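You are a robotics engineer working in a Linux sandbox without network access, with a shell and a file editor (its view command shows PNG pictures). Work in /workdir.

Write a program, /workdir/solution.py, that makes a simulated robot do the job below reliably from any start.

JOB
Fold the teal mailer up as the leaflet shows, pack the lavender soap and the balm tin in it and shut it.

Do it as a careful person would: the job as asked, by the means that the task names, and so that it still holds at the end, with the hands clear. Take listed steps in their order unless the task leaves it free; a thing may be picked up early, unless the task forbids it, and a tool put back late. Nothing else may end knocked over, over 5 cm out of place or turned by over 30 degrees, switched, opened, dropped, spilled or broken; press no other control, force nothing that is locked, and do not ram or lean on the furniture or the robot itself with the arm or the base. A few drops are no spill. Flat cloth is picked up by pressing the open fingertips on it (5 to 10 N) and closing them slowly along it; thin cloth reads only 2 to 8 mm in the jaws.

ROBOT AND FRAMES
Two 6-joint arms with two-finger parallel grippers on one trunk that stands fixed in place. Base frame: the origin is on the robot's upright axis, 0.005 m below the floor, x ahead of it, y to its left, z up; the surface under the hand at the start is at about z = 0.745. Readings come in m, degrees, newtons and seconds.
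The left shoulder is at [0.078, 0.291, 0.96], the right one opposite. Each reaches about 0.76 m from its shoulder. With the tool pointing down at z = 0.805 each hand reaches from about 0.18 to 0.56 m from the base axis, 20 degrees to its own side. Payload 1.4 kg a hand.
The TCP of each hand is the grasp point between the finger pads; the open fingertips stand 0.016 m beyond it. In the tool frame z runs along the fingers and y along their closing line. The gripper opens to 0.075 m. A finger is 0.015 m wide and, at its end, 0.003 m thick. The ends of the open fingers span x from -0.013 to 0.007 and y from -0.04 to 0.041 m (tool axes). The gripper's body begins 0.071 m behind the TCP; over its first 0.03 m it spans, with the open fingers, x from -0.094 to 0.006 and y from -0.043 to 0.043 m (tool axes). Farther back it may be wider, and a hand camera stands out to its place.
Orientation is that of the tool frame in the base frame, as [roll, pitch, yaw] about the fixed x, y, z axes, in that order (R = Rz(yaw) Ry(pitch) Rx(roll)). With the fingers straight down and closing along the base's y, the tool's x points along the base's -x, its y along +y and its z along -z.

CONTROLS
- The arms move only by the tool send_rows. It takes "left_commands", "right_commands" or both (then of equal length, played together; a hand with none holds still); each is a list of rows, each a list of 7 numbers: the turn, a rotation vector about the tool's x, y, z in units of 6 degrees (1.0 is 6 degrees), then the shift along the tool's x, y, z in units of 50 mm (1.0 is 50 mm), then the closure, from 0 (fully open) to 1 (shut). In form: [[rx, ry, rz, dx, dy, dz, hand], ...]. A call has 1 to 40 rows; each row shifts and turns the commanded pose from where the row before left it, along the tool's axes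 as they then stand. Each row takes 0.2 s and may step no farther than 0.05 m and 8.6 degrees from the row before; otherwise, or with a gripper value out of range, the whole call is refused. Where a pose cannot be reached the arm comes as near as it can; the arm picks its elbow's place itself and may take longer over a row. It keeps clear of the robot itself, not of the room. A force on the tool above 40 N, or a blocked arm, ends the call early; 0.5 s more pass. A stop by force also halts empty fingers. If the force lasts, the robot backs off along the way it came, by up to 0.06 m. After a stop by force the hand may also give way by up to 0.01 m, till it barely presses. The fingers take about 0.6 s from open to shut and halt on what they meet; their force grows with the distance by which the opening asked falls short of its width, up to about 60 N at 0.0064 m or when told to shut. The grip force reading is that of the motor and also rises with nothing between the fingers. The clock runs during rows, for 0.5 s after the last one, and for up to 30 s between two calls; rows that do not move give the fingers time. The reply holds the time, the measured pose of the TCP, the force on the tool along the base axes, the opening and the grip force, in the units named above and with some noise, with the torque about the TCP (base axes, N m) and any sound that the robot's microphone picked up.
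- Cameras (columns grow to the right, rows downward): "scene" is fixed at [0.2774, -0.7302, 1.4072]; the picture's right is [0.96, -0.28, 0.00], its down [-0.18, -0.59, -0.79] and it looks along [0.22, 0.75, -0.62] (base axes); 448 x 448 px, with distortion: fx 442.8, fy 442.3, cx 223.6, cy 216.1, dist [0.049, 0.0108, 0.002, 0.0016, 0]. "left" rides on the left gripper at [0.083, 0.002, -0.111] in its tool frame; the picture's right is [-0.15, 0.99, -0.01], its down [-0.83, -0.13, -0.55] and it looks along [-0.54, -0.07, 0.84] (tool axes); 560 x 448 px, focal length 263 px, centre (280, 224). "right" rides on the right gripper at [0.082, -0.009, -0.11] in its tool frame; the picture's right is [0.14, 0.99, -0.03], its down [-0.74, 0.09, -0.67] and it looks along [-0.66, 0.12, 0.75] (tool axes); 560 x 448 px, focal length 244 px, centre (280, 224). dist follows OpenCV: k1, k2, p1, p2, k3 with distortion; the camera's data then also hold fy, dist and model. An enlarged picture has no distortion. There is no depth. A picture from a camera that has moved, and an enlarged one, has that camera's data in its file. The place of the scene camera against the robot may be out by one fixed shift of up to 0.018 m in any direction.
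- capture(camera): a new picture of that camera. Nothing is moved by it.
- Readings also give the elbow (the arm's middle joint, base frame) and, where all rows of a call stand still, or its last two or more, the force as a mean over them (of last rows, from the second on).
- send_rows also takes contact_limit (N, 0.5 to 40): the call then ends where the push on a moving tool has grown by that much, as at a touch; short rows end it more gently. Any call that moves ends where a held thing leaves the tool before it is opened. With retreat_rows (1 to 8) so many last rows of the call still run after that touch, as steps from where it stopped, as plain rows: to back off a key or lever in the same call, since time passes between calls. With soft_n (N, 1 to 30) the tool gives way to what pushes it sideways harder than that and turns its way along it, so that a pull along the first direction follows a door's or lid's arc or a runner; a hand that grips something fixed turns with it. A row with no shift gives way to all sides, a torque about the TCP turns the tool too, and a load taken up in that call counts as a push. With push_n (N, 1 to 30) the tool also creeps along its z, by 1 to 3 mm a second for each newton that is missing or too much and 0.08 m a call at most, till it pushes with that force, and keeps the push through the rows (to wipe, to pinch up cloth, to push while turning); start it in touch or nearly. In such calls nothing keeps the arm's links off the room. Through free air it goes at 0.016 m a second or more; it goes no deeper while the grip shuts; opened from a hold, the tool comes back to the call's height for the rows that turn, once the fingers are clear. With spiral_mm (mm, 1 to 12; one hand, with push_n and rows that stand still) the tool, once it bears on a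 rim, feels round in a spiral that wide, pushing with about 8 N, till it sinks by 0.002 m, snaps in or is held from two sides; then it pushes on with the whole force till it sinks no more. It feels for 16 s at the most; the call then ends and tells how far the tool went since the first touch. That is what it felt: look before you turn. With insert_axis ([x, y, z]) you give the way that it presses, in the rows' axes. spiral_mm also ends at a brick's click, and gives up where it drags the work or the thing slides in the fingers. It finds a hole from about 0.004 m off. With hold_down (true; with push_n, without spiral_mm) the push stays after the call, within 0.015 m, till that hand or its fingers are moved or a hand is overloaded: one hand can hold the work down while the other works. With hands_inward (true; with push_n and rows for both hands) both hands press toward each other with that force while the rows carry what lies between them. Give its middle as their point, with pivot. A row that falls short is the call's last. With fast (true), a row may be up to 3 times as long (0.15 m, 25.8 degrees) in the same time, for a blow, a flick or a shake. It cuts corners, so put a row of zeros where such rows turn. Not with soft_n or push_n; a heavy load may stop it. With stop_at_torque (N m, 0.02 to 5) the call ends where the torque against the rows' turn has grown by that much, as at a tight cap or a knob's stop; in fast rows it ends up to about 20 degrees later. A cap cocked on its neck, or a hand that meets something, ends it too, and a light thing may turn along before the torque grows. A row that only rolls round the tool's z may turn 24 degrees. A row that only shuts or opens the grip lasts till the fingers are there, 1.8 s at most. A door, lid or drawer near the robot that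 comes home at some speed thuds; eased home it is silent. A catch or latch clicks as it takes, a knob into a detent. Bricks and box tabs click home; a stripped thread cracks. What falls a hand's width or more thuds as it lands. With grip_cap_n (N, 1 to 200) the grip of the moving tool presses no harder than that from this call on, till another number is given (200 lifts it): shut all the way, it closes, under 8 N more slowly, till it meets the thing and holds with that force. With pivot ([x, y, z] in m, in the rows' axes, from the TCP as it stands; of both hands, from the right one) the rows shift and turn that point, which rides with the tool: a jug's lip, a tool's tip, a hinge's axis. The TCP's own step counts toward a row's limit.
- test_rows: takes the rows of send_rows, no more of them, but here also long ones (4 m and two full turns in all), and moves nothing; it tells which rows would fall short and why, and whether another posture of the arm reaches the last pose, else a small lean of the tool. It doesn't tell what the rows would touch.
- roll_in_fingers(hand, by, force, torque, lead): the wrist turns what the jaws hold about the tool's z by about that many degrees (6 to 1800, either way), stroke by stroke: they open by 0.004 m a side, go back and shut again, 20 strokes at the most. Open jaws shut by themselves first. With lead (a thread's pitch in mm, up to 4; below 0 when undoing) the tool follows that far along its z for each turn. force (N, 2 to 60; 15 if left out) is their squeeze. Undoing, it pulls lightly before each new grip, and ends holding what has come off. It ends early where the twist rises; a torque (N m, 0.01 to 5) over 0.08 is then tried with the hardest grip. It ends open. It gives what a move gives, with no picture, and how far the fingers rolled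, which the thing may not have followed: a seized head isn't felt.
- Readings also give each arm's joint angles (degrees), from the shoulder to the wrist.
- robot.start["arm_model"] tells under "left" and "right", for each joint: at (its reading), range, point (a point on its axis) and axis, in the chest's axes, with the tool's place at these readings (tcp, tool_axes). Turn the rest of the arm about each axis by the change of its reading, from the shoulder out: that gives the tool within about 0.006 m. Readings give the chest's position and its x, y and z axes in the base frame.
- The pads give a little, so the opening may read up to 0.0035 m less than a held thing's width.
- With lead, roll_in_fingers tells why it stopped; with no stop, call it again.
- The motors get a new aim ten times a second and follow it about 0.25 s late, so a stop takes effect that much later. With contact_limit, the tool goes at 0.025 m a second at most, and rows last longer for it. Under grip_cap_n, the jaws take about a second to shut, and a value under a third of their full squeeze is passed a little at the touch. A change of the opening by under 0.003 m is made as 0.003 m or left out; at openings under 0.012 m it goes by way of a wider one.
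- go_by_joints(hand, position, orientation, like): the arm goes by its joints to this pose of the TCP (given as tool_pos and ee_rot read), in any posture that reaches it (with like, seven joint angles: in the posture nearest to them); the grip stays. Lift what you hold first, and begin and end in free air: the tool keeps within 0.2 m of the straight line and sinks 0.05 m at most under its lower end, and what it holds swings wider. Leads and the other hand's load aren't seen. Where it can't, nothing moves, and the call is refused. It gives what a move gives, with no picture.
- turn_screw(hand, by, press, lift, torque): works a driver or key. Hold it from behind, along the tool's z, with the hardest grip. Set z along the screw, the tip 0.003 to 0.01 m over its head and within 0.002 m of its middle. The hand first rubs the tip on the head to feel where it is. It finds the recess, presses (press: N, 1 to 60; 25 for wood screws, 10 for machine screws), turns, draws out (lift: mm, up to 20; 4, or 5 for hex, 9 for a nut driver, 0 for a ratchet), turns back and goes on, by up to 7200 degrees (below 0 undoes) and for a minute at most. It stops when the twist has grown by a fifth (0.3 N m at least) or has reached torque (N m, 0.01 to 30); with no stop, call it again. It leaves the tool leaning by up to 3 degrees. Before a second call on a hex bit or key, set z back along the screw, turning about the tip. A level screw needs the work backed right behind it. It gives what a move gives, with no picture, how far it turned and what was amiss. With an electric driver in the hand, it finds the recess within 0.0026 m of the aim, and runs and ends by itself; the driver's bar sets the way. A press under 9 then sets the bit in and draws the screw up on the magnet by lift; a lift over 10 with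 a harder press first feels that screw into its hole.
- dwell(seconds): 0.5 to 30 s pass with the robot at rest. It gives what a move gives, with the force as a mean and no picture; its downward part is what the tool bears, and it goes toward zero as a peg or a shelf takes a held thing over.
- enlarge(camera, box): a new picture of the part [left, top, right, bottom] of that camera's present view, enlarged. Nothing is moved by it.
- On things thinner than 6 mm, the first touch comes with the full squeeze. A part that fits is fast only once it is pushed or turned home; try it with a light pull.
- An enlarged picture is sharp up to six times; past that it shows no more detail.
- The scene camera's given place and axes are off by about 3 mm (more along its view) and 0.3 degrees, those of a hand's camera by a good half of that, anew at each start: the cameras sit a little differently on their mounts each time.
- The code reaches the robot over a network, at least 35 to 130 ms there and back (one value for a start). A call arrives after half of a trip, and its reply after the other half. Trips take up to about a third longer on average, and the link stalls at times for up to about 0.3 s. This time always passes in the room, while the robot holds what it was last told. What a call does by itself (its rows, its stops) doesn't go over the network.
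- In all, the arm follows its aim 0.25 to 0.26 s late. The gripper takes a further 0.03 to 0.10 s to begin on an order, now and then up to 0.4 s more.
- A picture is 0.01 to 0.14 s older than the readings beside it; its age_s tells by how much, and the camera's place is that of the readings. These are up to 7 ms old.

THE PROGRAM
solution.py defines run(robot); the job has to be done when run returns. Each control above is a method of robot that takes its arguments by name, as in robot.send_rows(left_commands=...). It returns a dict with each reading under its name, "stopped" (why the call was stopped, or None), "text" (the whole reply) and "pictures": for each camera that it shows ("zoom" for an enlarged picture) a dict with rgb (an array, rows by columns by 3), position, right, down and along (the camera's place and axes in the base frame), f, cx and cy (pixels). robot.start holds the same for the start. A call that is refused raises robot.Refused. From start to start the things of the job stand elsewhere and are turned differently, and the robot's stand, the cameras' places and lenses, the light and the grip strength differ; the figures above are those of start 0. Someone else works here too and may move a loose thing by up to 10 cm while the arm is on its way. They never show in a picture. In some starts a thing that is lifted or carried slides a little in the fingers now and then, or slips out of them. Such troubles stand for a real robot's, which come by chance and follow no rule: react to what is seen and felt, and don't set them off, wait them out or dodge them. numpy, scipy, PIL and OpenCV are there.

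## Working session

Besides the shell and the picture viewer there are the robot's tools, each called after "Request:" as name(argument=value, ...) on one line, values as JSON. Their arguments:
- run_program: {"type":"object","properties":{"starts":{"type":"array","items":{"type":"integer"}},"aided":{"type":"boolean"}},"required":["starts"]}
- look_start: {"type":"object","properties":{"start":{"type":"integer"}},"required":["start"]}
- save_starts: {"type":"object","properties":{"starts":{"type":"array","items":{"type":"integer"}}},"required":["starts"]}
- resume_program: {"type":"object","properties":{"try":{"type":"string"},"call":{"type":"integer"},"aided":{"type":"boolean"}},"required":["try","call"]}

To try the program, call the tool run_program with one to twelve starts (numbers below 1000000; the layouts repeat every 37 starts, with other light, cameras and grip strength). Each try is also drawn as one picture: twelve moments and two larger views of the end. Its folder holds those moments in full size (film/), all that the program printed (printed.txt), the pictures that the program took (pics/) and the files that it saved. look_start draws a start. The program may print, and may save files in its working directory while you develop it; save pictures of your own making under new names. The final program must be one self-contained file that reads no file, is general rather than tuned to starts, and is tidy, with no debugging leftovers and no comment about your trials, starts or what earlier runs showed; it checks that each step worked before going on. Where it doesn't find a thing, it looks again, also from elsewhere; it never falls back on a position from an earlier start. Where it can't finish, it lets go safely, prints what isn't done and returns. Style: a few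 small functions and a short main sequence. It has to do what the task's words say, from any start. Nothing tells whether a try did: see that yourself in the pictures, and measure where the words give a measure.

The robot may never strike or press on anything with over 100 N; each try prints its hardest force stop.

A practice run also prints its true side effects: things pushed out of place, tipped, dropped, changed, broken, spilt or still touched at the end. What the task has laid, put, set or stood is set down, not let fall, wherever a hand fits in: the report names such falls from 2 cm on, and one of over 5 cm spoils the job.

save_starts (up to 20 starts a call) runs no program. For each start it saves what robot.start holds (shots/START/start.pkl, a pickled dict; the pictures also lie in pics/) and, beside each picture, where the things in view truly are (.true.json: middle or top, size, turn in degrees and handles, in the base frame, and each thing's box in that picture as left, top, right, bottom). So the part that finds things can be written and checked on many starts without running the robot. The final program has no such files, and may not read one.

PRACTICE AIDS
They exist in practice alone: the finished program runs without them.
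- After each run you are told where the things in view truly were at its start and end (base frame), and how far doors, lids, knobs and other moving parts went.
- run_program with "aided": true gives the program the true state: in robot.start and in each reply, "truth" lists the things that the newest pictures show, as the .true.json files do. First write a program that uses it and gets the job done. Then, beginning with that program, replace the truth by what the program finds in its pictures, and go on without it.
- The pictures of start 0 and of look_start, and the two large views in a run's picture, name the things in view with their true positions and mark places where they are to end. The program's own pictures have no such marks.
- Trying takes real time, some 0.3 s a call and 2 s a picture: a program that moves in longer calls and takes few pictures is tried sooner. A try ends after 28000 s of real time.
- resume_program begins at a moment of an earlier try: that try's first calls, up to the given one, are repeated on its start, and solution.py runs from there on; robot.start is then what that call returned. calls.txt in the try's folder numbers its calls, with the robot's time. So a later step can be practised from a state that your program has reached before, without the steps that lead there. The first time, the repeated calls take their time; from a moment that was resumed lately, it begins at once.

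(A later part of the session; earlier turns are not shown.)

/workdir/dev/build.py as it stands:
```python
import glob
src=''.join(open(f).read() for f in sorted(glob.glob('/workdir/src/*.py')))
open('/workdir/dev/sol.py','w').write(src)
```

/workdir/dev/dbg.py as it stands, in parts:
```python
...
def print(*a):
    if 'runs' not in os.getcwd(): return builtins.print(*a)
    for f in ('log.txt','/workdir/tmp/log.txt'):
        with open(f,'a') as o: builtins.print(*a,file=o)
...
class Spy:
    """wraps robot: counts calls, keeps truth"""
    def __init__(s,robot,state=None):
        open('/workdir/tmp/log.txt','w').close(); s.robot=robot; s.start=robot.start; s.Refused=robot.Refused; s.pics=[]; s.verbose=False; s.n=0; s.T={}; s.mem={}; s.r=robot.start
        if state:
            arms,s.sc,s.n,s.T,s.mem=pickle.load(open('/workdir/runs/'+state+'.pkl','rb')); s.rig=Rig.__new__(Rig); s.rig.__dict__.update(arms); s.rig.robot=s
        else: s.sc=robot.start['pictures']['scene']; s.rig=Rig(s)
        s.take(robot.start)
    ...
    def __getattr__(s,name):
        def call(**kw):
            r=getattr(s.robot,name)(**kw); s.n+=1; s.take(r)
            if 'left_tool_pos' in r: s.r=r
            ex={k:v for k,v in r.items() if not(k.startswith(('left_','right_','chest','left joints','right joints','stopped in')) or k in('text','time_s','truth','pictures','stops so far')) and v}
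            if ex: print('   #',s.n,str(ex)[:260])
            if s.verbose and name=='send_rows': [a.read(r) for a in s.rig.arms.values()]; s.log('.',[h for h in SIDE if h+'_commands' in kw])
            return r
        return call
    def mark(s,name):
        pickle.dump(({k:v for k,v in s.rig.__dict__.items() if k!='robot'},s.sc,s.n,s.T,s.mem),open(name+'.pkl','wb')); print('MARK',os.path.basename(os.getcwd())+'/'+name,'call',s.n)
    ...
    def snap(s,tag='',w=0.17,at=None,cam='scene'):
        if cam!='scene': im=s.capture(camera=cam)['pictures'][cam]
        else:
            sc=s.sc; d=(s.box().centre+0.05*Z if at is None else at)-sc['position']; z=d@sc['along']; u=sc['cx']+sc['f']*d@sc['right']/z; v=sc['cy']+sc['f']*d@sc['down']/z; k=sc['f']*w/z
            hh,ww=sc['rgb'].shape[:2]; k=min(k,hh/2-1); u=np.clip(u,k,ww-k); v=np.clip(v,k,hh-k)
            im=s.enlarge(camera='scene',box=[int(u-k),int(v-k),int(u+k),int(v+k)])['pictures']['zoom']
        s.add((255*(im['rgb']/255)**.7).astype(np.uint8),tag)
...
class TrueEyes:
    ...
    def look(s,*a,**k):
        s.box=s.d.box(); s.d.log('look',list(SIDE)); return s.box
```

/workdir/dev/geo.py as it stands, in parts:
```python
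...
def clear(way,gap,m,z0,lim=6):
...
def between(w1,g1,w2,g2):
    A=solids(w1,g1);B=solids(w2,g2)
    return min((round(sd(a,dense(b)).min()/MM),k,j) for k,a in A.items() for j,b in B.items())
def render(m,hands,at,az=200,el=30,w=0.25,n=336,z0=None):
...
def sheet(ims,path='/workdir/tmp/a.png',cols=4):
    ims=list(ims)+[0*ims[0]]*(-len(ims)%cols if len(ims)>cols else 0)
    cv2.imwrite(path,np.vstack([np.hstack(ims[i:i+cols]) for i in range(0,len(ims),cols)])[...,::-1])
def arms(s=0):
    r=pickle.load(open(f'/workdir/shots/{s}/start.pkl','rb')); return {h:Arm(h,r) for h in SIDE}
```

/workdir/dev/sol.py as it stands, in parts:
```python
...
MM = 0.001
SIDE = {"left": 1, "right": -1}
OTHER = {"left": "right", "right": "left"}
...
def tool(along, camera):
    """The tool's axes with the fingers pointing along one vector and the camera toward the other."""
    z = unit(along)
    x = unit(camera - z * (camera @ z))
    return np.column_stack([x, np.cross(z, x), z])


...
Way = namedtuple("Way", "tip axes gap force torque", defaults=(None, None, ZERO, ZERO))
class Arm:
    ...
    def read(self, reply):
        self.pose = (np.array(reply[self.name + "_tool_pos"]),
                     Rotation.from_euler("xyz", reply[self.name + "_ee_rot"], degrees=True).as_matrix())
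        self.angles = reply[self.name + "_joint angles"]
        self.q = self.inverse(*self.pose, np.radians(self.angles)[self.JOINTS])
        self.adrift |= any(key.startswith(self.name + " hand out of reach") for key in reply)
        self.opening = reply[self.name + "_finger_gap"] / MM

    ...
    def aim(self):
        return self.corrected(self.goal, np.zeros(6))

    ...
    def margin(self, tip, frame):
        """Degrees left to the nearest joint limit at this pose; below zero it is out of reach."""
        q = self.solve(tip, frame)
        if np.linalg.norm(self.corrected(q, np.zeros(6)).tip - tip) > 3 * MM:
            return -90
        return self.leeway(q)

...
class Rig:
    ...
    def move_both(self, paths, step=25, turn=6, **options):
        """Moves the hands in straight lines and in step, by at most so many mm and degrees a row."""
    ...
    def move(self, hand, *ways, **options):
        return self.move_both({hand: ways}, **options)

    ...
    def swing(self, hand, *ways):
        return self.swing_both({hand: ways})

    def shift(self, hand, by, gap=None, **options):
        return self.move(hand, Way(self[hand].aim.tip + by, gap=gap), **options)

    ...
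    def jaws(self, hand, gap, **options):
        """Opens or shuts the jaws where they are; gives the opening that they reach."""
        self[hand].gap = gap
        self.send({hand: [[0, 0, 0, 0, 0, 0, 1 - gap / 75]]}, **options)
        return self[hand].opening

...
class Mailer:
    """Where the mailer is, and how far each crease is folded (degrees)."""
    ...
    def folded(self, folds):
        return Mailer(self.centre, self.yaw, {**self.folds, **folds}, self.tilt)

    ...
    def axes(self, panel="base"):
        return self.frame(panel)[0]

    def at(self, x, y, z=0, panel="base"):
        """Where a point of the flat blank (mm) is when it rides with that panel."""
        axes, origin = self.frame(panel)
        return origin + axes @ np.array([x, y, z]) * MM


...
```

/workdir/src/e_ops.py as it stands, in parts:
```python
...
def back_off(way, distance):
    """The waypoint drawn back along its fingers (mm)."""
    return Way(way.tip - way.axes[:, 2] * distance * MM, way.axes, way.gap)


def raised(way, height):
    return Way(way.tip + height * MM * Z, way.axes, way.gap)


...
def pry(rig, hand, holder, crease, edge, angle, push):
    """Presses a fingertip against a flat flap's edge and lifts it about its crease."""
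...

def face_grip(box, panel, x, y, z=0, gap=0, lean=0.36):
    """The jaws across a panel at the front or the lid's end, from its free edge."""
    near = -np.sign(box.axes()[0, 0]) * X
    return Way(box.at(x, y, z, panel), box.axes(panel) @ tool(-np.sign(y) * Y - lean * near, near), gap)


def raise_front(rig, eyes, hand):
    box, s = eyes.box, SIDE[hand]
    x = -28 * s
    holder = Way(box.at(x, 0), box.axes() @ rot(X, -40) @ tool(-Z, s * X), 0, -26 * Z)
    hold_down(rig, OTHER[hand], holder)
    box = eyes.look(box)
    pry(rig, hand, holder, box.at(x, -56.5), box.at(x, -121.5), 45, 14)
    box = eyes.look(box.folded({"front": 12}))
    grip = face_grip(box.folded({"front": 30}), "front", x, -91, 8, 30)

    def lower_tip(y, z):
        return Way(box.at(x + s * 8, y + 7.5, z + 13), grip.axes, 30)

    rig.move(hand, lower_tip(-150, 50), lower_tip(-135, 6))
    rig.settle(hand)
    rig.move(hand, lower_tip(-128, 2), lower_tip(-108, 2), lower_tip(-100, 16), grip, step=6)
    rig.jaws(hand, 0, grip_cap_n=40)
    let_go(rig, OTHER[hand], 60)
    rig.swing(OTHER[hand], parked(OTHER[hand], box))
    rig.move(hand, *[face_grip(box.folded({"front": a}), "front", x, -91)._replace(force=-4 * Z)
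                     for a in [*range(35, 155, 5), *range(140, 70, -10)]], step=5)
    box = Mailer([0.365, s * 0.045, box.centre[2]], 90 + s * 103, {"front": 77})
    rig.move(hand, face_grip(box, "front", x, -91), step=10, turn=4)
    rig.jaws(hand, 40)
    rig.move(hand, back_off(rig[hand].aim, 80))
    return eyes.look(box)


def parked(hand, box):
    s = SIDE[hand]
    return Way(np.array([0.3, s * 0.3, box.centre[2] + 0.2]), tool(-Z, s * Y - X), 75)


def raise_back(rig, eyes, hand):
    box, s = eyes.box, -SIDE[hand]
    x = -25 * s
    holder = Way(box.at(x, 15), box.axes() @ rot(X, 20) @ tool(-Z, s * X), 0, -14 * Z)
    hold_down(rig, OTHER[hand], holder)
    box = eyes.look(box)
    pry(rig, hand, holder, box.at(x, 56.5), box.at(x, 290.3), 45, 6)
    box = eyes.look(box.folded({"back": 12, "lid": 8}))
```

View /workdir/tmp/sheet0.png

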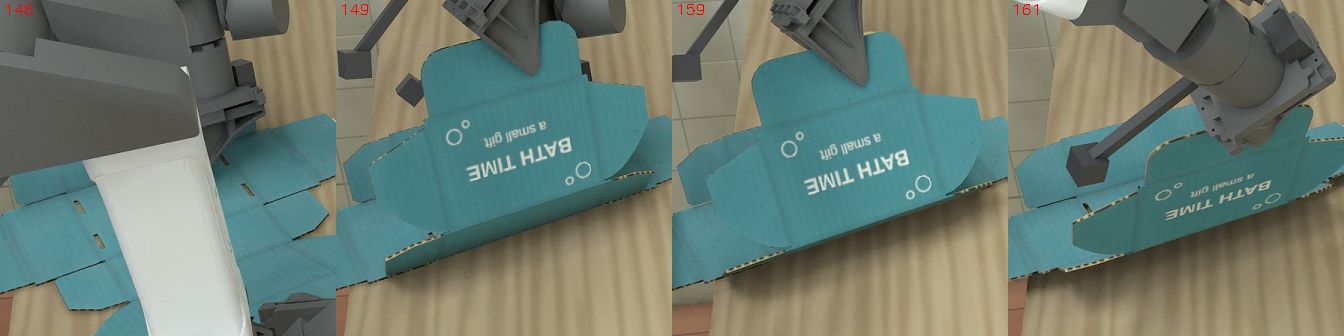

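```bash
cd /workdir
python3 - <<'E'
s=open('src/e_ops.py').read()
s=s.replace('''    rig.jaws(hand, 40)
    rig.move(hand, back_off(rig[hand].aim, 80))
    return eyes.look(box)
''','''    return eyes.look(box)
''').replace('{"front": 77}','{"front": 72}').replace("range(35, 155, 5)","range(35, 160, 5)")
i=s.index('def raise_back')
s=s[:i]+'''def raise_back(rig, eyes, hand):
    box, s = eyes.box, -SIDE[hand]
    x = -25 * s
    pry(rig, hand, rig[OTHER[hand]].aim._replace(force=-6 * Z), box.at(x, 121.4), box.at(x, 290.3), 45, 6)
    box = eyes.look(box.folded({"lid": 15}))
'''
open('src/e_ops.py','w').write(s)
E
python3 dev/build.py; cat > solution.py <<'E'
import sys; sys.path.insert(0,'/workdir/dev')
from dbg import *
def run(robot):
    d=Spy(robot,'034_start0/a'); rig=d.rig; eyes=TrueEyes(d)
    raise_front(rig,eyes,'left'); d.mark('a'); d.verbose=True
    raise_back(rig,eyes,'right'); d.mark('b')
    hand='right'; o='left'; box=eyes.box
    def grip(back,lid,gap=0,push=0):
        b=box.folded({'back':back,'lid':lid,'tuck':0}); w=face_grip(b,'lid',42,212,0,gap,0.9); f=b.axes('back')@[0,-.7,1]*push
        return w._replace(force=f,torque=np.cross(b.at(0,121.4,0,'back')-w.tip,f))
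    def both(seq):
        ws=[grip(b,l,0,p) for b,l,p in seq]
        rig.move_both({hand:ws,o:[face_grip(box.folded({'front':np.interp(q[0],[70,120],[72,50])}),'front',-28,-91)._replace(force=-w.force*[.6,.6,0]-4*Z) for q,w in zip(seq,ws)]},step=10)
    g=grip(0,25,75); out=g._replace(tip=g.tip+box.axes()@[40,85,0]*MM)
    rig.swing(hand,raised(out,40)); rig.move(hand,raised(out,8),raised(g,8),step=12); rig.move(hand,g._replace(gap=20)); rig.jaws(hand,0,grip_cap_n=50); d.snap()
    both([(10,20,1),(20,15,3),(30,10,4)])
    both([(45,8,4),(60,5,4)])
    both([(75,0,4),(90,0,4)]); d.snap()
    for b in range(105,160,15): both([(b,100-b,6)])
    d.snap()
    both([(125,-30,3),(100,-20,1),(78,-15,0)]); d.snap(); d.mark('c')
E
```

```text
(no output)
```

Request:
resume_program(try="034_start0", call=104, aided=true)

```text
start 0: the program ran to its end; ended at 296 s after 47 calls; force stops 0; side effects: gift front is still touched; gift lid is still touched; gift flap is still touched; picture: runs/037_start0/film.png
truly, at the start (base frame, m): teal mailer middle [0.424, 0.087, 0.747], turned 111.0 degrees; lavender soap middle [0.304, -0.266, 0.756], turned 176.0 degrees; teal mailer inside top [0.421, 0.086, 0.748], turned 111.0 degrees; balm tin middle [0.436, 0.391, 0.754], turned -72.0 degrees; teal mailer right back ear middle [0.304, 0.159, 0.747], turned to 0.0 degrees (shut 90.0, open 0.0); teal mailer right lid wing middle [0.224, 0.119, 0.747], turned to 0.0 degrees (shut 90.0, open 0.0); teal mailer right outer wall middle [0.382, 0.201, 0.747], turned to -0.0 degrees (shut 90.0, open 0.0); teal mailer right wall top middle [0.369, 0.234, 0.747], turned to 0.0 degrees (shut 90.0, open 0.0); teal mailer back wall middle [0.341, 0.056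, 0.747], turned to -0.0 degrees (shut 90.0, open 0.0); teal mailer left lid wing middle [0.295, -0.07, 0.747], turned to 0.0 degrees (shut 90.0, open 0.0); teal mailer right inner wall middle [0.357, 0.267, 0.747], turned to 0.0 degrees (shut 90.0, open 0.0); teal mailer lid middle [0.259, 0.025, 0.747], turned to -0.0 degrees (shut 90.0, open 0.0); teal mailer tuck flap middle [0.181, -0.005, 0.747], turned to -0.0 degrees (shut 90.0, open 0.0); teal mailer left back ear middle [0.381, -0.047, 0.747], turned to 0.0 degrees (shut 90.0, open 0.0); teal mailer right front ear middle [0.468, 0.221, 0.747], turned to -0.0 degrees (shut 90.0, open 0.0); teal mailer front wall middle [0.507, 0.119, 0.747], turned to 0.0 degrees (shut 90.0, open 0.0)
truly, at the end (base frame, m): teal mailer middle [0.377, 0.048, 0.748], turned -168.0 degrees; lavender soap middle [0.475, -0.416, 0.756], turned 143.0 degrees; balm tin middle [0.436, 0.391, 0.754], turned -72.0 degrees; teal mailer front wall middle [0.362, 0.115, 0.777], turned to 68.3 degrees (shut 90.0, open 0.0); teal mailer tuck flap middle [0.408, -0.088, 0.934], turned to -0.5 degrees (shut 90.0, open 0.0); teal mailer lid middle [0.399, -0.05, 0.86], turned to -10.5 degrees (shut 90.0, open 0.0); teal mailer right lid wing middle [0.301, -0.072, 0.861], turned to 0.0 degrees (shut 90.0, open 0.0); teal mailer left front ear middle [0.47, 0.139, 0.775], turned to -1.1 degrees (shut 90.0, open 0.0); teal mailer right front ear middle [0.255, 0.092, 0.777], turned to -0.9 degrees (shut 90.0, open 0.0); teal mailer left outer wall middle [0.495, 0.074, 0.748], turned to 0.6 degrees (shut 90.0, open 0.0); teal mailer back wall middle [0.391, -0.016, 0.781], turned to 72.2 degrees (shut 90.0, open 0.0); teal mailer right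 back ear middle [0.284, -0.04, 0.78], turned to -1.1 degrees (shut 90.0, open 0.0); teal mailer left lid wing middle [0.498, -0.029, 0.86], turned to 0.4 degrees (shut 90.0, open 0.0); teal mailer left wall top middle [0.53, 0.082, 0.748], turned to 0.2 degrees (shut 90.0, open 0.0); teal mailer right outer wall middle [0.259, 0.022, 0.749], turned to 0.0 degrees (shut 90.0, open 0.0); teal mailer left back ear middle [0.499, 0.007, 0.778], turned to -1.1 degrees (shut 90.0, open 0.0)
truly, parts that move: teal mailer right back ear turns from 90 (shut) to 0 (open) degrees: 0 at the start, -5 to 0.1 on the way, -1.1 at the end; teal mailer right lid wing turns from 90 (shut) to 0 (open) degrees: 0 at the start, 0 to 0 on the way, 0 at the end; teal mailer right outer wall turns from 90 (shut) to 0 (open) degrees: -0 at the start, -0 to 2.4 on the way, 0 at the end; teal mailer right wall top turns from 90 (shut) to 0 (open) degrees: 0 at the start, 0 to 0.1 on the way, 0.1 at the end; teal mailer back wall turns from 90 (shut) to 0 (open) degrees: -0 at the start, -1.1 to 139 on the way, 72.2 at the end; teal mailer left lid wing turns from 90 (shut) to 0 (open) degrees: 0 at the start, 0 to 0.4 on the way, 0.4 at the end; teal mailer right inner wall turns from 90 (shut) to 0 (open) degrees: 0 at the start, 0 to 0 on the way, 0 at the end; teal mailer lid turns from 90 (shut) to 0 (open) degrees: -0 at the start, -39.9 to 42.5 on the way, -10.5 at the end
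```

```bash
cd /workdir && cat tmp/log.txt
```

```text
[107] look box[372 74 747] y164 t0 l[85 -96 92] e[0 -1 1] f[0 0 0] g0.0 r[-22 0 1] e[6 0 1] f[-1 0 8] g0.0 
[116] look box[372 74 747] y164 t0 l[-28 -126 59] e[0 -3 0] f[-1 0 -1] g0.0 r[-17 3 -5] e[11 3 -5] f[0 8 27] g0.0 F15
[125] look box[371 45 747] y-169 t0 l[-24 -66 35] e[-4 3 2] f[-1 1 0] g2.6 r[140 325 200] e[2 1 0] f[-1 -1 0] g74.5 F71
MARK 037_start0/a call 125
[126] . box[373 44 747] y-168 t0 r[-17 296 64] e[2 0 -5] f[3 0 0] g44.7 F71
[127] . box[373 44 747] y-168 t0 r[-14 296 5] e[4 -1 -4] f[0 0 0] g20.6 F71
[128] . box[373 44 747] y-168 t0 r[-21 297 8] e[-2 0 0] f[0 0 -1] g7.5 F71
[129] . box[373 44 747] y-168 t0 r[-18 295 7] e[1 -1 -1] f[-3 0 0] g0.0 F71
[130] . box[373 44 747] y-168 t0 r[-16 297 8] e[2 0 -1] f[0 0 0] g0.0 F71
[131] . box[373 44 747] y-168 t0 r[-17 297 -4] e[2 1 -3] f[-1 -1 2] g0.0 F71
[132] . box[373 44 747] y-168 t0 l[-23 -67 34] e[-4 3 1] f[-1 -2 5] g2.6 r[-18 289 -4] e[0 1 -2] f[-1 6 4] g0.0 F71
[133] . box[372 46 747] y-167 t0 r[-20 272 82] e[-1 30 -35] f[0 7 1] g0.0 F71 B9 L14 T7
[134] . box[372 46 747] y-167 t0 r[-20 240 117] e[-2 -1 0] f[3 7 4] g0.0 F71 L42 T7
[135] . box[372 46 747] y-167 t0 r[-19 268 135] e[0 6 -3] f[1 0 -1] g0.0 F72 L13
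[135] look box[372 46 747] y-167 t0 l[-24 -66 34] e[-3 2 1] f[-1 -2 4] g2.6 r[-19 268 135] e[0 6 -3] f[1 0 -1] g0.0 F72 L13
MARK 037_start0/b call 135
[136] . box[372 46 747] y-167 t0 r[86 288 71] e[4 -1 -8] f[-1 1 -1] g74.5 F72 L13
[137] . box[372 46 747] y-167 t0 r[44 202 43] e[1 -1 -3] f[0 1 1] g74.5 F72 L14
[138] . box[372 46 747] y-167 t0 r[43 203 34] e[1 0 -4] f[1 1 1] g62.6 F71 L15
[139] . box[372 45 747] y-167 t0 r[42 202 35] e[0 -1 -3] f[0 1 1] g2.0 F71 L24
[141] . box[377 51 760] y-168 t13 l[-22 -64 21] e[-1 -1 1] f[2 -3 7] g2.6 r[42 185 86] e[-4 -2 9] f[0 6 1] g2.3 F85 B3 L22 o+2 o-2
[142] . box[376 54 758] y-169 t12 l[-22 -63 23] e[-1 -2 1] f[2 -5 8] g2.6 r[42 145 125] e[-2 10 -2] f[-2 7 1] g2.3 F84 B15 L41 o+2 o-2
[143] . box[375 52 748] y-170 t1 l[-23 -70 32] e[-2 -2 3] f[0 -4 6] g2.6 r[41 69 155] e[-3 5 0] f[-2 5 5] g2.3 F64 B75 L15
[145] . box[375 52 748] y-169 t1 l[-23 -73 29] e[-1 -2 2] f[2 -7 9] g2.6 r[41 19 152] e[-4 -12 1] f[-4 4 5] g2.3 F56 B111 L-14
[146] . box[375 52 748] y-169 t0 l[-22 -77 26] e[-1 -3 1] f[1 -8 8] g2.6 r[41 5 145] e[-5 -9 1] f[-4 3 6] g2.3 F50 B124 L-27
[147] . box[375 52 747] y-169 t0 l[-23 -78 27] e[-1 -3 0] f[1 -4 8] g2.6 r[40 -5 137] e[-6 -7 2] f[-1 2 9] g2.3 F49 B136 L-38
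[148] . box[374 52 747] y-169 t0 l[-24 -78 26] e[-1 -4 -1] f[1 -3 6] g2.6 r[39 -9 133] e[-6 -1 11] f[-1 0 13] g2.3 F49 B139 L-40 be+-5 be--5
[150] . box[377 48 748] y-168 t1 l[-24 -69 32] e[-2 -1 1] f[3 -1 5] g2.6 r[40 116 145] e[-7 4 2] f[-3 -1 0] g2.0 F68 B72 L-10 be--5
MARK 037_start0/c call 151
```

View /workdir/tmp/sheet0.png

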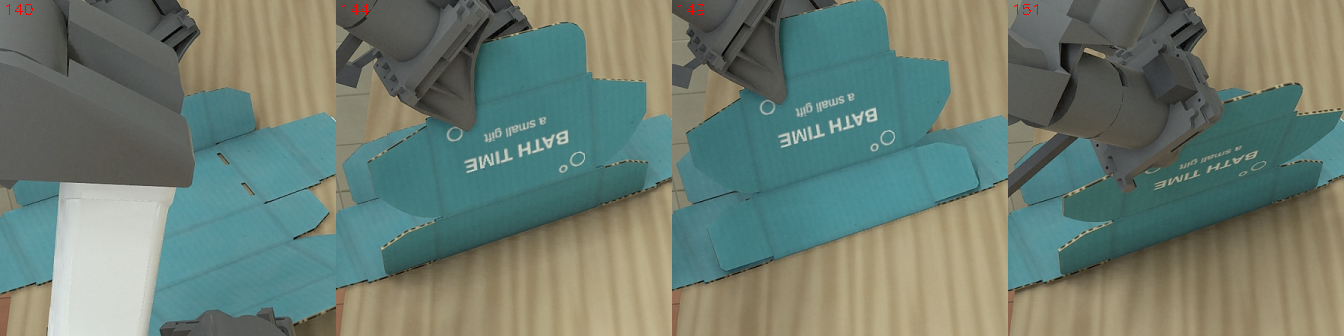

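```bash
cd /workdir
python3 - <<'E'
s=open('src/e_ops.py').read()
i=s.index('def raise_back')
s=s[:i]+'''def raise_back(rig, eyes, hand):
    box, holder, s = eyes.box, OTHER[hand], -SIDE[hand]
    pry(rig, hand, rig[holder].aim._replace(force=-6 * Z), box.at(-25 * s, 121.4), box.at(-25 * s, 290.3), 50, 6)
    box = eyes.look(box.folded({"lid": 15}))

    def grip(back, lid, push=0, gap=0):
        bent = box.folded({"back": back, "lid": lid})
        way, force = face_grip(bent, "lid", s, 42 * s, 212, 0, gap, 0.9), bent.axes("back") @ [0, -0.7, 1] * push
        return way._replace(force=force, torque=np.cross(bent.at(0, 121.4, 0, "back") - way.tip, force))

    start = grip(0, 25, gap=75)
    outside = start._replace(tip=start.tip + box.axes() @ [40 * s, 85, 0] * MM)
    rig.swing(hand, raised(outside, 40))
    rig.move(hand, raised(outside, 6), raised(start, 6), step=12)
    rig.move(hand, start._replace(gap=20))
    rig.jaws(hand, 0, grip_cap_n=50)
    stages = [(10, 20, 1), (20, 15, 3), (30, 10, 5), (45, 5, 6), (60, 0, 6), (75, 0, 5), (90, 0, 4), (105, -8, 4),
              (120, -22, 4), (135, -36, 5), (147, -48, 6), (125, -35, 3), (100, -25, 1), (76, -18, 0)]
    ways = [grip(*stage) for stage in stages]
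    leaning = [box.folded({"front": np.interp(stage[0], [76, 120], [72, 52])}) for stage in stages]
    rig.move_both({hand: ways, holder: [face_grip(b, "front", s, -28 * s, -91)._replace(force=way.force * [-0.6, -0.6, 0] - 4 * Z)
                                        for b, way in zip(leaning, ways)]}, step=10)
    release(rig, hand, box)
    box = Mailer([0.37, 0.02 * s, box.centre[2]], 90 + s * 145, {"front": 72, "back": 72, "lid": -15})
    rig.move(holder, face_grip(box, "front", s, -28 * s, -91), step=10, turn=4)
    release(rig, holder, box)
    return eyes.look(box)


def release(rig, hand, box):
    rig.jaws(hand, 35)
    rig.move(hand, back_off(rig[hand].aim, 100))
    rig.swing(hand, parked(hand, box))


def front_hold(box, hand, gap=0):
    s = -SIDE[hand]
    return face_grip(box, "front", s, 35 * s, -95, 0, gap, 0.6)


def hold_front(rig, eyes, hand):
    box = eyes.box
    way = front_hold(box, hand, 40)
    rig.swing(hand, back_off(way, 70))
    rig.move(hand, way, step=15)
    rig.jaws(hand, 0, grip_cap_n=50)
    box = Mailer([0.385, 0, box.centre[2]], -90, box.folds)
    rig.move(hand, front_hold(box, hand), front_hold(box, hand)._replace(force=-8 * Z), step=10, turn=4)
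    return eyes.look(box)


def ear_path(box, ear, last=135):
    name, s = ear
    wall = name.split()[0]
    back = 1 if wall == "back" else -1
    axes = box.axes() @ tool(-s * X - 0.9 * Z + 0.1 * Y, s * X)
    return [Way(box.folded({ear: a}).at(s * 125, back * 80, -5, ear), axes, 0) for a in range(-30, last + 1, 15)]


def fold_ear(rig, eyes, hand, ear):
    box = eyes.box
    path = ear_path(box, ear)
    rig.swing(hand, path[0]._replace(tip=path[0].tip + box.axes() @ [50 * ear[1], 0, 20] * MM))
    rig.move(hand, *path, step=8)
    rig.shift(hand, box.axes() @ [110 * ear[1], 0, 10] * MM)
'''
s=s.replace('''def face_grip(box, panel, x, y, z=0, gap=0, lean=0.36):
    """The jaws across a panel at the front or the lid's end, from its free edge."""
    near = -np.sign(box.axes()[0, 0]) * X
''','''def face_grip(box, panel, s, x, y, z=0, gap=0, lean=0.36):
    """The jaws across a panel at the front or the lid's end, coming over its free edge from side s."""
    near = s * X
''').replace('"front", x, -91','"front", s, x, -91')
open('src/e_ops.py','w').write(s)
E
python3 dev/build.py; cat > tmp/t1.py <<'E'
import sys; sys.path.insert(0,'/workdir/dev')
from geo import *
A=arms(0); z=.747; ims=[]
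m=Mailer([.37,.02,z],235,{'front':72,'back':72,'lid':-15}); w=front_hold(m,'right'); print(A['right'].margin(*w[:2]),A['right'].margin(*back_off(w,70)[:2])); w=face_grip(m,'front',1,-28,-91); print(A['left'].margin(*w[:2]),A['left'].margin(*back_off(w,100)[:2]))
m=Mailer([.385,0,z],-90,m.folds); hold=front_hold(m,'right'); print(A['right'].margin(*hold[:2]))
for ear in (('front ear',-1),('back ear',-1)):
    for a,w in zip(range(-30,136,15),ear_path(m,ear)):
        b=m.folded({ear:max(a,0)})
        if a in(-30,0,60,135): print(a,round(A['left'].margin(*w[:2])),clear(w,0,b,z-.0015),between(w,0,hold,3)); ims.append(render(b,[(w,0),(hold,3)],b.centre+.06*Z,150,35,.25))
    m=m.folded({ear:70})
sheet(ims)
E
python3 tmp/t1.py
```

```text
51.17099877352528 48.010712607566916
17.376483937550752 8.907331685408172
33.794936534675934
-30 21 [] (72, 'plate', 'plate')
0 26 ['f1:front ear- -4', 'F1:front ear- 1', 'f-1:front ear- -3', 'F-1:front ear- 1'] (77, 'plate', 'plate')
60 35 ['f1:front ear- -3', 'f-1:front ear- -2'] (67, 'plate', 'plate')
135 38 ['f1:front ear- 1', 'f-1:front ear- -0'] (32, 'plate', 'plate')
-30 41 ['f1:back ear- 5', 'f1:wing- 6', 'F1:back ear- 5', 'F1:wing- -1', 'f-1:back ear- -0', 'f-1:wing- 6', 'F-1:back ear- -0', 'F-1:wing- 5', 'plate:wing- -6'] (96, 'plate', 'plate')
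0 40 ['f1:back ear- -4', 'F1:back ear- 1', 'f-1:back ear- -3', 'F-1:back ear- 3'] (91, 'plate', 'F-1')
60 42 ['f1:back ear- -4', 'f-1:back ear- -4'] (70, 'plate', 'plate')
135 45 ['f1:back ear- 0', 'f-1:back ear- 1'] (40, 'plate', 'plate')
```

View /workdir/tmp/a.png

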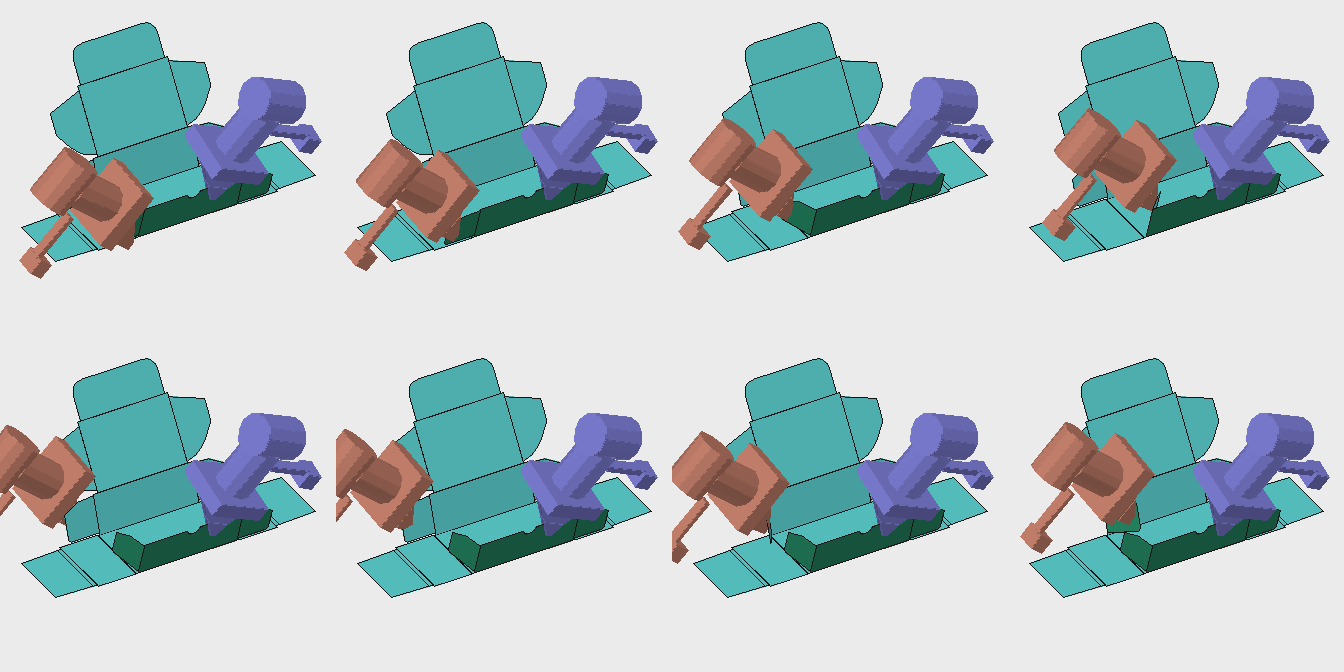

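```bash
cd /workdir && python3 - <<'E'
s=open('src/e_ops.py').read()
s=s.replace("0.9 * Z + 0.1 * Y","0.75 * Z + 0.1 * Y").replace("at(s * 125, back * 80, -5, ear), axes, 0) for a in range(-30, last + 1, 15)]","at(s * (128 - a / 20), back * 78, -5, ear), axes, 0) for a in range(-20, last + 1, 15)]").replace("last=135","last=145")
open('src/e_ops.py','w').write(s)
E
python3 dev/build.py; cat > solution.py <<'E'
import sys; sys.path.insert(0,'/workdir/dev')
from dbg import *
def run(robot):
    d=Spy(robot,'037_start0/a'); rig=d.rig; eyes=TrueEyes(d)
    raise_back(rig,eyes,'right'); d.mark('a')
    hold_front(rig,eyes,'right'); d.mark('b'); d.verbose=True
    for e in ('front ear','back ear'):
        fold_ear(rig,eyes,'left',(e,-1)); eyes.look(); d.snap(); d.snap(cam='left')
    d.mark('c')
E
```

```text
(no output)
```

Request:
resume_program(try="037_start0", call=125, aided=true)

```text
start 0: the program ran to its end; ended at 336 s after 37 calls; force stops 0; side effects: gift front is still touched; picture: runs/038_start0/film.png
truly, at the start (base frame, m): teal mailer middle [0.424, 0.087, 0.747], turned 111.0 degrees; lavender soap middle [0.304, -0.266, 0.756], turned 176.0 degrees; teal mailer inside top [0.421, 0.086, 0.748], turned 111.0 degrees; balm tin middle [0.436, 0.391, 0.754], turned -72.0 degrees; teal mailer right back ear middle [0.304, 0.159, 0.747], turned to 0.0 degrees (shut 90.0, open 0.0); teal mailer right lid wing middle [0.224, 0.119, 0.747], turned to 0.0 degrees (shut 90.0, open 0.0); teal mailer right outer wall middle [0.382, 0.201, 0.747], turned to -0.0 degrees (shut 90.0, open 0.0); teal mailer right wall top middle [0.369, 0.234, 0.747], turned to 0.0 degrees (shut 90.0, open 0.0); teal mailer back wall middle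 [0.341, 0.056, 0.747], turned to -0.0 degrees (shut 90.0, open 0.0); teal mailer left lid wing middle [0.295, -0.07, 0.747], turned to 0.0 degrees (shut 90.0, open 0.0); teal mailer right inner wall middle [0.357, 0.267, 0.747], turned to 0.0 degrees (shut 90.0, open 0.0); teal mailer lid middle [0.259, 0.025, 0.747], turned to -0.0 degrees (shut 90.0, open 0.0); teal mailer tuck flap middle [0.181, -0.005, 0.747], turned to -0.0 degrees (shut 90.0, open 0.0); teal mailer left back ear middle [0.381, -0.047, 0.747], turned to 0.0 degrees (shut 90.0, open 0.0); teal mailer right front ear middle [0.468, 0.221, 0.747], turned to -0.0 degrees (shut 90.0, open 0.0); teal mailer front wall middle [0.507, 0.119, 0.747], turned to 0.0 degrees (shut 90.0, open 0.0)
truly, at the end (base frame, m): teal mailer middle [0.387, -0.006, 0.747], turned -91.0 degrees; lavender soap middle [0.475, -0.416, 0.756], turned 143.0 degrees; teal mailer inside top [0.391, -0.006, 0.748], turned -91.0 degrees; balm tin middle [0.436, 0.391, 0.754], turned -72.0 degrees; teal mailer front wall middle [0.319, -0.005, 0.777], turned to 69.5 degrees (shut 90.0, open 0.0); teal mailer right front ear middle [0.317, -0.115, 0.776], turned to -0.8 degrees (shut 90.0, open 0.0); teal mailer left inner wall middle [0.391, 0.186, 0.747], turned to 0.1 degrees (shut 90.0, open 0.0); teal mailer left wall top middle [0.39, 0.151, 0.747], turned to 0.1 degrees (shut 90.0, open 0.0); teal mailer left back ear middle [0.463, 0.088, 0.782], turned to 66.1 degrees (shut 90.0, open 0.0); teal mailer left outer wall middle [0.39, 0.115, 0.747], turned to 0.1 degrees (shut 90.0, open 0.0); teal mailer right outer wall middle [0.385, -0.127, 0.747], turned to 0.1 degrees (shut 90.0, open 0.0); teal mailer left lid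 wing middle [0.542, 0.092, 0.816], turned to 0.4 degrees (shut 90.0, open 0.0); teal mailer left front ear middle [0.343, 0.091, 0.784], turned to 64.6 degrees (shut 90.0, open 0.0); teal mailer right wall top middle [0.384, -0.163, 0.747], turned to 0.0 degrees (shut 90.0, open 0.0); teal mailer back wall middle [0.473, -0.008, 0.762], turned to 27.4 degrees (shut 90.0, open 0.0); teal mailer right inner wall middle [0.383, -0.198, 0.747], turned to -0.0 degrees (shut 90.0, open 0.0)
truly, parts that move: teal mailer right back ear turns from 90 (shut) to 0 (open) degrees: 0 at the start, 0 to 0.1 on the way, 0.1 at the end; teal mailer right lid wing turns from 90 (shut) to 0 (open) degrees: 0 at the start, 0 to 0 on the way, 0 at the end; teal mailer right outer wall turns from 90 (shut) to 0 (open) degrees: -0 at the start, -0 to 0.8 on the way, 0.1 at the end; teal mailer right wall top turns from 90 (shut) to 0 (open) degrees: 0 at the start, 0 to 0.1 on the way, 0 at the end; teal mailer back wall turns from 90 (shut) to 0 (open) degrees: -0 at the start, -1 to 71.7 on the way, 27.4 at the end; teal mailer left lid wing turns from 90 (shut) to 0 (open) degrees: 0 at the start, 0 to 0.4 on the way, 0.4 at the end; teal mailer right inner wall turns from 90 (shut) to 0 (open) degrees: 0 at the start, 0 to 0 on the way, -0 at the end; teal mailer lid turns from 90 (shut) to 0 (open) degrees: -0 at the start, -0 to 47.1 on the way, 17.5 at the end
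```

```bash
cd /workdir && cat tmp/log.txt
```

```text
[135] look box[372 46 747] y-167 t0 l[-24 -66 34] e[-3 2 1] f[-2 -2 5] g2.6 r[-19 256 147] e[0 6 -2] f[1 0 0] g0.0 F72 L16
[148] look box[379 20 747] y-126 t0 l[-180 -230 197] e[0 -1 -3] f[0 -1 -1] g74.5 r[307 125 199] e[2 0 -1] f[1 -1 -1] g75.1 F70 B33 L18
MARK 038_start0/a call 148
[152] look box[389 -5 747] y-92 t0 l[-302 -99 199] e[0 -1 -1] f[1 0 -1] g74.5 r[34 -73 34] e[2 0 -2] f[-1 1 5] g2.3 F69 B31 L18
MARK 038_start0/b call 152
[153] . box[388 -5 747] y-91 t0 l[-179 -88 28] e[-4 -7 -6] f[-1 0 1] g0.0 F69 B31 L18
[154] . box[388 -5 747] y-91 t0 l[-64 -34 27] e[-5 5 -2] f[-2 1 2] g0.0 F69 B31 L18 fe-129
[155] . box[388 -5 747] y-91 t0 l[-171 -36 36] e[-2 3 -3] f[0 0 -1] g0.0 F69 B31 L18 fe-65
[155] look box[388 -5 747] y-91 t0 l[-171 -36 36] e[-2 3 -3] f[0 0 -1] g0.0 r[33 -73 33] e[2 -1 -3] f[0 0 6] g2.3 F69 B31 L18 fe-65
[158] . box[388 -5 747] y-91 t0 l[-175 87 12] e[-1 1 -3] f[1 -1 1] g0.0 F69 B31 L18 fe-65
[159] . box[387 -6 747] y-91 t0 l[-64 63 29] e[-4 0 -3] f[-2 -2 1] g0.0 F70 B29 L18 fe-65 be-132
[160] . box[387 -6 747] y-91 t0 l[-173 62 39] e[-3 -1 -4] f[0 -2 0] g0.0 F70 B27 L18 fe-65 be-66
[160] look box[387 -6 747] y-91 t0 l[-173 62 39] e[-3 -1 -4] f[0 -2 0] g0.0 r[33 -73 33] e[3 -2 -3] f[0 0 7] g2.3 F70 B27 L18 fe-65 be-66
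MARK 038_start0/c call 162
```

View /workdir/tmp/sheet0.png

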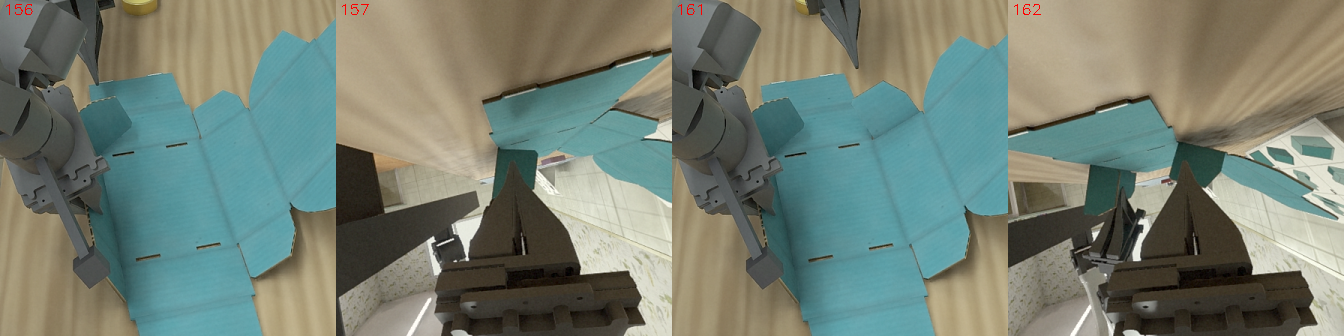

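```bash
cd /workdir && sed -n 134,150p runs/038_start0/calls.txt | cut -c1-200; cat > solution.py <<'E'
import sys; sys.path.insert(0,'/workdir/dev')
from dbg import *
def run(robot):
    d=Spy(robot,'037_start0/a'); rig=d.rig; eyes=TrueEyes(d); 
    look=eyes.look
    def lk(*a):
        d.verbose=True; d.chunk=4; return look()
    eyes.look=lk
    raise_back(rig,eyes,'right'); d.mark('a')
E
python3 - <<'E'
s=open('/workdir/dev/dbg.py').read()
s=s.replace("        def call(**kw):\n","""        def call(**kw):
            n=max([len(v) for k,v in kw.items() if k.endswith('_commands')]+[0])
            if n>s.chunk:
                for i in range(0,n,s.chunk):
                    r=call(**{k:v[i:i+s.chunk] if k.endswith('_commands') else v for k,v in kw.items()})
                    if r['stopped']: break
                return r
""").replace("s.verbose=False;","s.verbose=False; s.chunk=40;")
open('/workdir/dev/dbg.py','w').write(s)
E
```

```text
134 269.3 s send_rows
135 270.7 s send_rows
136 273.9 s send_rows
137 276.8 s send_rows
138 277.7 s send_rows
139 280.1 s send_rows
140 288.9 s send_rows
141 291.1 s send_rows
142 292.1 s send_rows
143 293.5 s send_rows
144 296.1 s send_rows
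145 298.9 s send_rows
146 300.0 s send_rows
147 301.4 s send_rows
148 305.2 s send_rows
149 308.2 s send_rows
150 309.8 s send_rows
```

Request:
resume_program(try="037_start0", call=125, aided=true)

```text
start 0: the program ran to its end; ended at 318 s after 44 calls; force stops 0; side effects: none; picture: runs/039_start0/film.png
truly, at the start (base frame, m): teal mailer middle [0.424, 0.087, 0.747], turned 111.0 degrees; lavender soap middle [0.304, -0.266, 0.756], turned 176.0 degrees; teal mailer inside top [0.421, 0.086, 0.748], turned 111.0 degrees; balm tin middle [0.436, 0.391, 0.754], turned -72.0 degrees; teal mailer right back ear middle [0.304, 0.159, 0.747], turned to 0.0 degrees (shut 90.0, open 0.0); teal mailer right lid wing middle [0.224, 0.119, 0.747], turned to 0.0 degrees (shut 90.0, open 0.0); teal mailer right outer wall middle [0.382, 0.201, 0.747], turned to -0.0 degrees (shut 90.0, open 0.0); teal mailer right wall top middle [0.369, 0.234, 0.747], turned to 0.0 degrees (shut 90.0, open 0.0); teal mailer back wall middle [0.341, 0.056, 0.747], turned to -0.0 degrees (shut 90.0, open 0.0); teal mailer left lid wing middle [0.295, -0.07, 0.747], turned to 0.0 degrees (shut 90.0, open 0.0); teal mailer right inner wall middle [0.357, 0.267, 0.747], turned to 0.0 degrees (shut 90.0, open 0.0); teal mailer lid middle [0.259, 0.025, 0.747], turned to -0.0 degrees (shut 90.0, open 0.0); teal mailer tuck flap middle [0.181, -0.005, 0.747], turned to -0.0 degrees (shut 90.0, open 0.0); teal mailer left back ear middle [0.381, -0.047, 0.747], turned to 0.0 degrees (shut 90.0, open 0.0); teal mailer right front ear middle [0.468, 0.221, 0.747], turned to -0.0 degrees (shut 90.0, open 0.0); teal mailer front wall middle [0.507, 0.119, 0.747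], turned to 0.0 degrees (shut 90.0, open 0.0)
truly, at the end (base frame, m): teal mailer middle [0.379, 0.02, 0.747], turned -126.0 degrees; lavender soap middle [0.475, -0.416, 0.756], turned 143.0 degrees; teal mailer inside top [0.382, 0.018, 0.748], turned -126.0 degrees; teal mailer right lid wing middle [0.434, -0.144, 0.83], turned to 0.0 degrees (shut 90.0, open 0.0); teal mailer left front ear middle [0.388, 0.149, 0.776], turned to -1.1 degrees (shut 90.0, open 0.0); teal mailer right inner wall middle [0.266, -0.135, 0.747], turned to 0.0 degrees (shut 90.0, open 0.0); teal mailer right back ear middle [0.381, -0.116, 0.766], turned to 0.1 degrees (shut 90.0, open 0.0); teal mailer right wall top middle [0.287, -0.107, 0.747], turned to 0.1 degrees (shut 90.0, open 0.0); teal mailer front wall middle [0.324, 0.06, 0.777], turned to 69.6 degrees (shut 90.0, open 0.0); teal mailer right outer wall middle [0.308, -0.078, 0.747], turned to -0.0 degrees (shut 90.0, open 0.0); teal mailer left inner wall middle [0.492, 0.176, 0.748], turned to 0.1 degrees (shut 90.0, open 0.0); teal mailer left wall top middle [0.471, 0.148, 0.748], turned to 0.1 degrees (shut 90.0, open 0.0); teal mailer tuck flap middle [0.533, -0.091, 0.898], turned to -1.3 degrees (shut 90.0, open 0.0); teal mailer left outer wall middle [0.45, 0.118, 0.747], turned to 0.5 degrees (shut 90.0, open 0.0); teal mailer lid middle [0.493, -0.062, 0.83], turned to 17.7 degrees (shut 90.0, open 0.0); teal mailer right front ear middle [0.26, -0.029, 0.776], turned to -0.9 degrees (shut 90.0, open 0.0)
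truly, parts that move: teal mailer right back ear turns from 90 (shut) to 0 (open) degrees: 0 at the start, 0 to 0.1 on the way, 0.1 at the end; teal mailer right lid wing turns from 90 (shut) to 0 (open) degrees: 0 at the start, 0 to 0 on the way, 0 at the end; teal mailer right outer wall turns from 90 (shut) to 0 (open) degrees: -0 at the start, -0 to 2.5 on the way, -0 at the end; teal mailer right wall top turns from 90 (shut) to 0 (open) degrees: 0 at the start, 0 to 0.1 on the way, 0.1 at the end; teal mailer back wall turns from 90 (shut) to 0 (open) degrees: -0 at the start, -1 to 92.6 on the way, 36.6 at the end; teal mailer left lid wing turns from 90 (shut) to 0 (open) degrees: 0 at the start, 0 to 0.4 on the way, 0.4 at the end; teal mailer right inner wall turns from 90 (shut) to 0 (open) degrees: 0 at the start, 0 to 0 on the way, 0 at the end; teal mailer lid turns from 90 (shut) to 0 (open) degrees: -0 at the start, -0 to 46.8 on the way, 17.7 at the end
```

```bash
cd /workdir && cat tmp/log.txt
```

```text
[134] look box[372 46 747] y-167 t0 l[-24 -66 34] e[-3 2 1] f[-1 -1 4] g2.6 r[-22 257 147] e[-1 7 -1] f[-1 -1 -1] g0.0 F72 L15
[135] . box[372 46 747] y-167 t0 r[-4 275 69] e[-86 -13 -9] f[-3 0 0] g74.5 F72 L15
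[136] . box[372 46 747] y-167 t0 r[22 289 40] e[-60 0 -38] f[-1 1 0] g74.5 F72 L15
[137] . box[372 46 747] y-167 t0 r[70 292 61] e[-12 3 -18] f[-1 1 -1] g74.5 F72 L15
[138] . box[372 46 747] y-167 t0 r[85 288 73] e[3 0 -5] f[0 1 -1] g74.5 F72 L15
[139] . box[372 46 747] y-167 t0 r[81 276 42] e[38 73 -2] f[0 1 0] g74.5 F72 L15
[140] . box[372 45 747] y-167 t0 r[59 234 42] e[17 31 -2] f[-1 1 2] g74.5 F72 L15
[141] . box[372 45 747] y-167 t0 r[41 204 42] e[-1 1 -2] f[0 1 1] g74.5 F72 L15
[142] . box[372 45 747] y-167 t0 r[43 203 36] e[1 0 -3] f[0 0 1] g65.5 F72 L15
[143] . box[372 45 747] y-167 t0 r[41 203 36] e[-1 1 -2] f[1 0 1] g2.3 F71 L23
[144] . box[376 48 756] y-168 t9 l[-24 -67 25] e[-1 -1 1] f[3 -3 6] g2.6 r[40 193 72] e[-5 71 -59] f[1 4 0] g2.3 F80 B2 L22 o-2
[145] . box[377 55 760] y-168 t14 l[-23 -63 21] e[-2 -3 2] f[1 -5 7] g2.6 r[42 178 99] e[-5 49 -28] f[1 9 1] g2.3 F86 B5 L25 o+2 o-2
[146] . box[376 55 759] y-169 t13 l[-23 -63 22] e[-3 -3 2] f[2 -7 10] g2.6 r[40 160 116] e[-4 31 -12] f[-1 11 3] g2.3 F85 B11 L33 o+2 o-2
[147] . box[376 55 755] y-169 t9 l[-23 -64 27] e[-3 -4 2] f[2 -6 8] g2.6 r[41 139 129] e[-3 9 -2] f[-2 9 2] g2.3 F81 B21 L40 T-2 o+2 o-2
[148] . box[375 55 747] y-170 t0 l[-23 -64 35] e[-2 -5 2] f[-2 -3 6] g2.6 r[40 98 152] e[-1 -32 12] f[-1 7 2] g2.6 F72 B66 L12 T-2
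[149] . box[375 54 748] y-169 t1 l[-23 -69 33] e[-2 -8 1] f[0 -4 8] g2.6 r[41 66 157] e[-1 -63 18] f[-3 5 5] g2.3 F66 B78 L12 T-2
[150] . box[375 55 747] y-169 t0 l[-23 -74 29] e[-2 -15 -4] f[1 -7 10] g2.6 r[39 39 158] e[-3 -91 18] f[-2 4 8] g2.3 F56 B87 L13 T-2
[151] . box[375 55 747] y-169 t0 l[-24 -76 27] e[-3 -17 -6] f[0 -6 9] g2.6 r[39 23 154] e[-4 -107 15] f[2 3 19] g2.6 F52 B93 L14 T-2
[152] . box[375 55 747] y-169 t0 l[-24 -77 27] e[-3 -17 -6] f[0 -7 9] g2.6 r[38 47 156] e[-4 -83 17] f[2 3 12] g2.3 F52 B81 L19 T-2
[153] . box[376 54 748] y-168 t0 l[-24 -74 29] e[-3 -13 -3] f[1 -5 6] g2.6 r[38 77 156] e[-7 -51 18] f[4 3 7] g2.3 F57 B74 L12 T-2
[154] . box[377 53 749] y-168 t1 l[-24 -70 31] e[-3 -8 1] f[1 -4 8] g2.6 r[38 110 148] e[-10 -16 10] f[0 3 2] g2.3 F64 B63 L11 T-2
[155] . box[378 52 751] y-167 t3 l[-24 -66 31] e[-3 -4 2] f[3 -3 8] g2.6 r[39 139 135] e[-11 15 0] f[-1 1 -1] g2.3 F74 B48 L10
[156] . box[378 52 748] y-167 t0 r[44 129 141] e[-6 4 2] f[-1 0 -1] g35.1 F72 B46 L18
[157] . box[378 52 747] y-167 t0 r[112 164 206] e[-4 -1 3] f[0 0 0] g35.1 F72 B42 L18
[158] . box[378 52 747] y-167 t0 r[119 228 184] e[-35 -98 -16] f[1 0 -1] g75.1 F72 B42 L18
[159] . box[378 52 747] y-167 t0 r[138 295 189] e[-16 -32 -11] f[2 -1 -1] g75.1 F72 B42 L18
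[160] . box[378 52 747] y-167 t0 r[150 325 197] e[-4 -1 -3] f[0 -1 0] g75.1 F72 B42 L18
[161] . box[379 34 747] y-154 t0 l[-24 -67 35] e[-46 -3 2] f[0 1 2] g2.6 F71 B38 L18
[162] . box[379 24 747] y-139 t0 l[-23 -67 36] e[-21 8 3] f[-1 0 1] g2.6 F70 B37 L18
[163] . box[378 20 748] y-127 t1 l[-23 -68 35] e[-2 6 3] f[0 0 1] g2.6 F70 B37 L18
[164] . box[379 20 747] y-126 t0 l[-25 -77 31] e[-3 -2 -2] f[-1 0 1] g34.5 F70 B37 L18
[165] . box[379 20 747] y-126 t0 l[15 -98 124] e[2 5 2] f[0 0 0] g34.5 F70 B37 L18
[166] . box[379 20 747] y-126 t0 l[-34 -133 132] e[146 95 -68] f[0 0 -1] g74.5 F70 B37 L18
[167] . box[379 20 747] y-126 t0 l[-83 -167 152] e[98 62 -48] f[2 0 -2] g74.5 F70 B37 L18
[168] . box[379 20 747] y-126 t0 l[-135 -201 175] e[45 27 -25] f[0 0 -1] g74.5 F70 B37 L18
[169] . box[379 20 747] y-126 t0 l[-180 -229 198] e[0 -1 -2] f[0 1 -2] g74.5 F70 B37 L18
[169] look box[379 20 747] y-126 t0 l[-180 -229 198] e[0 -1 -2] f[0 1 -2] g74.5 r[307 124 198] e[2 0 -2] f[0 -1 -1] g75.1 F70 B37 L18
MARK 039_start0/a call 169
```

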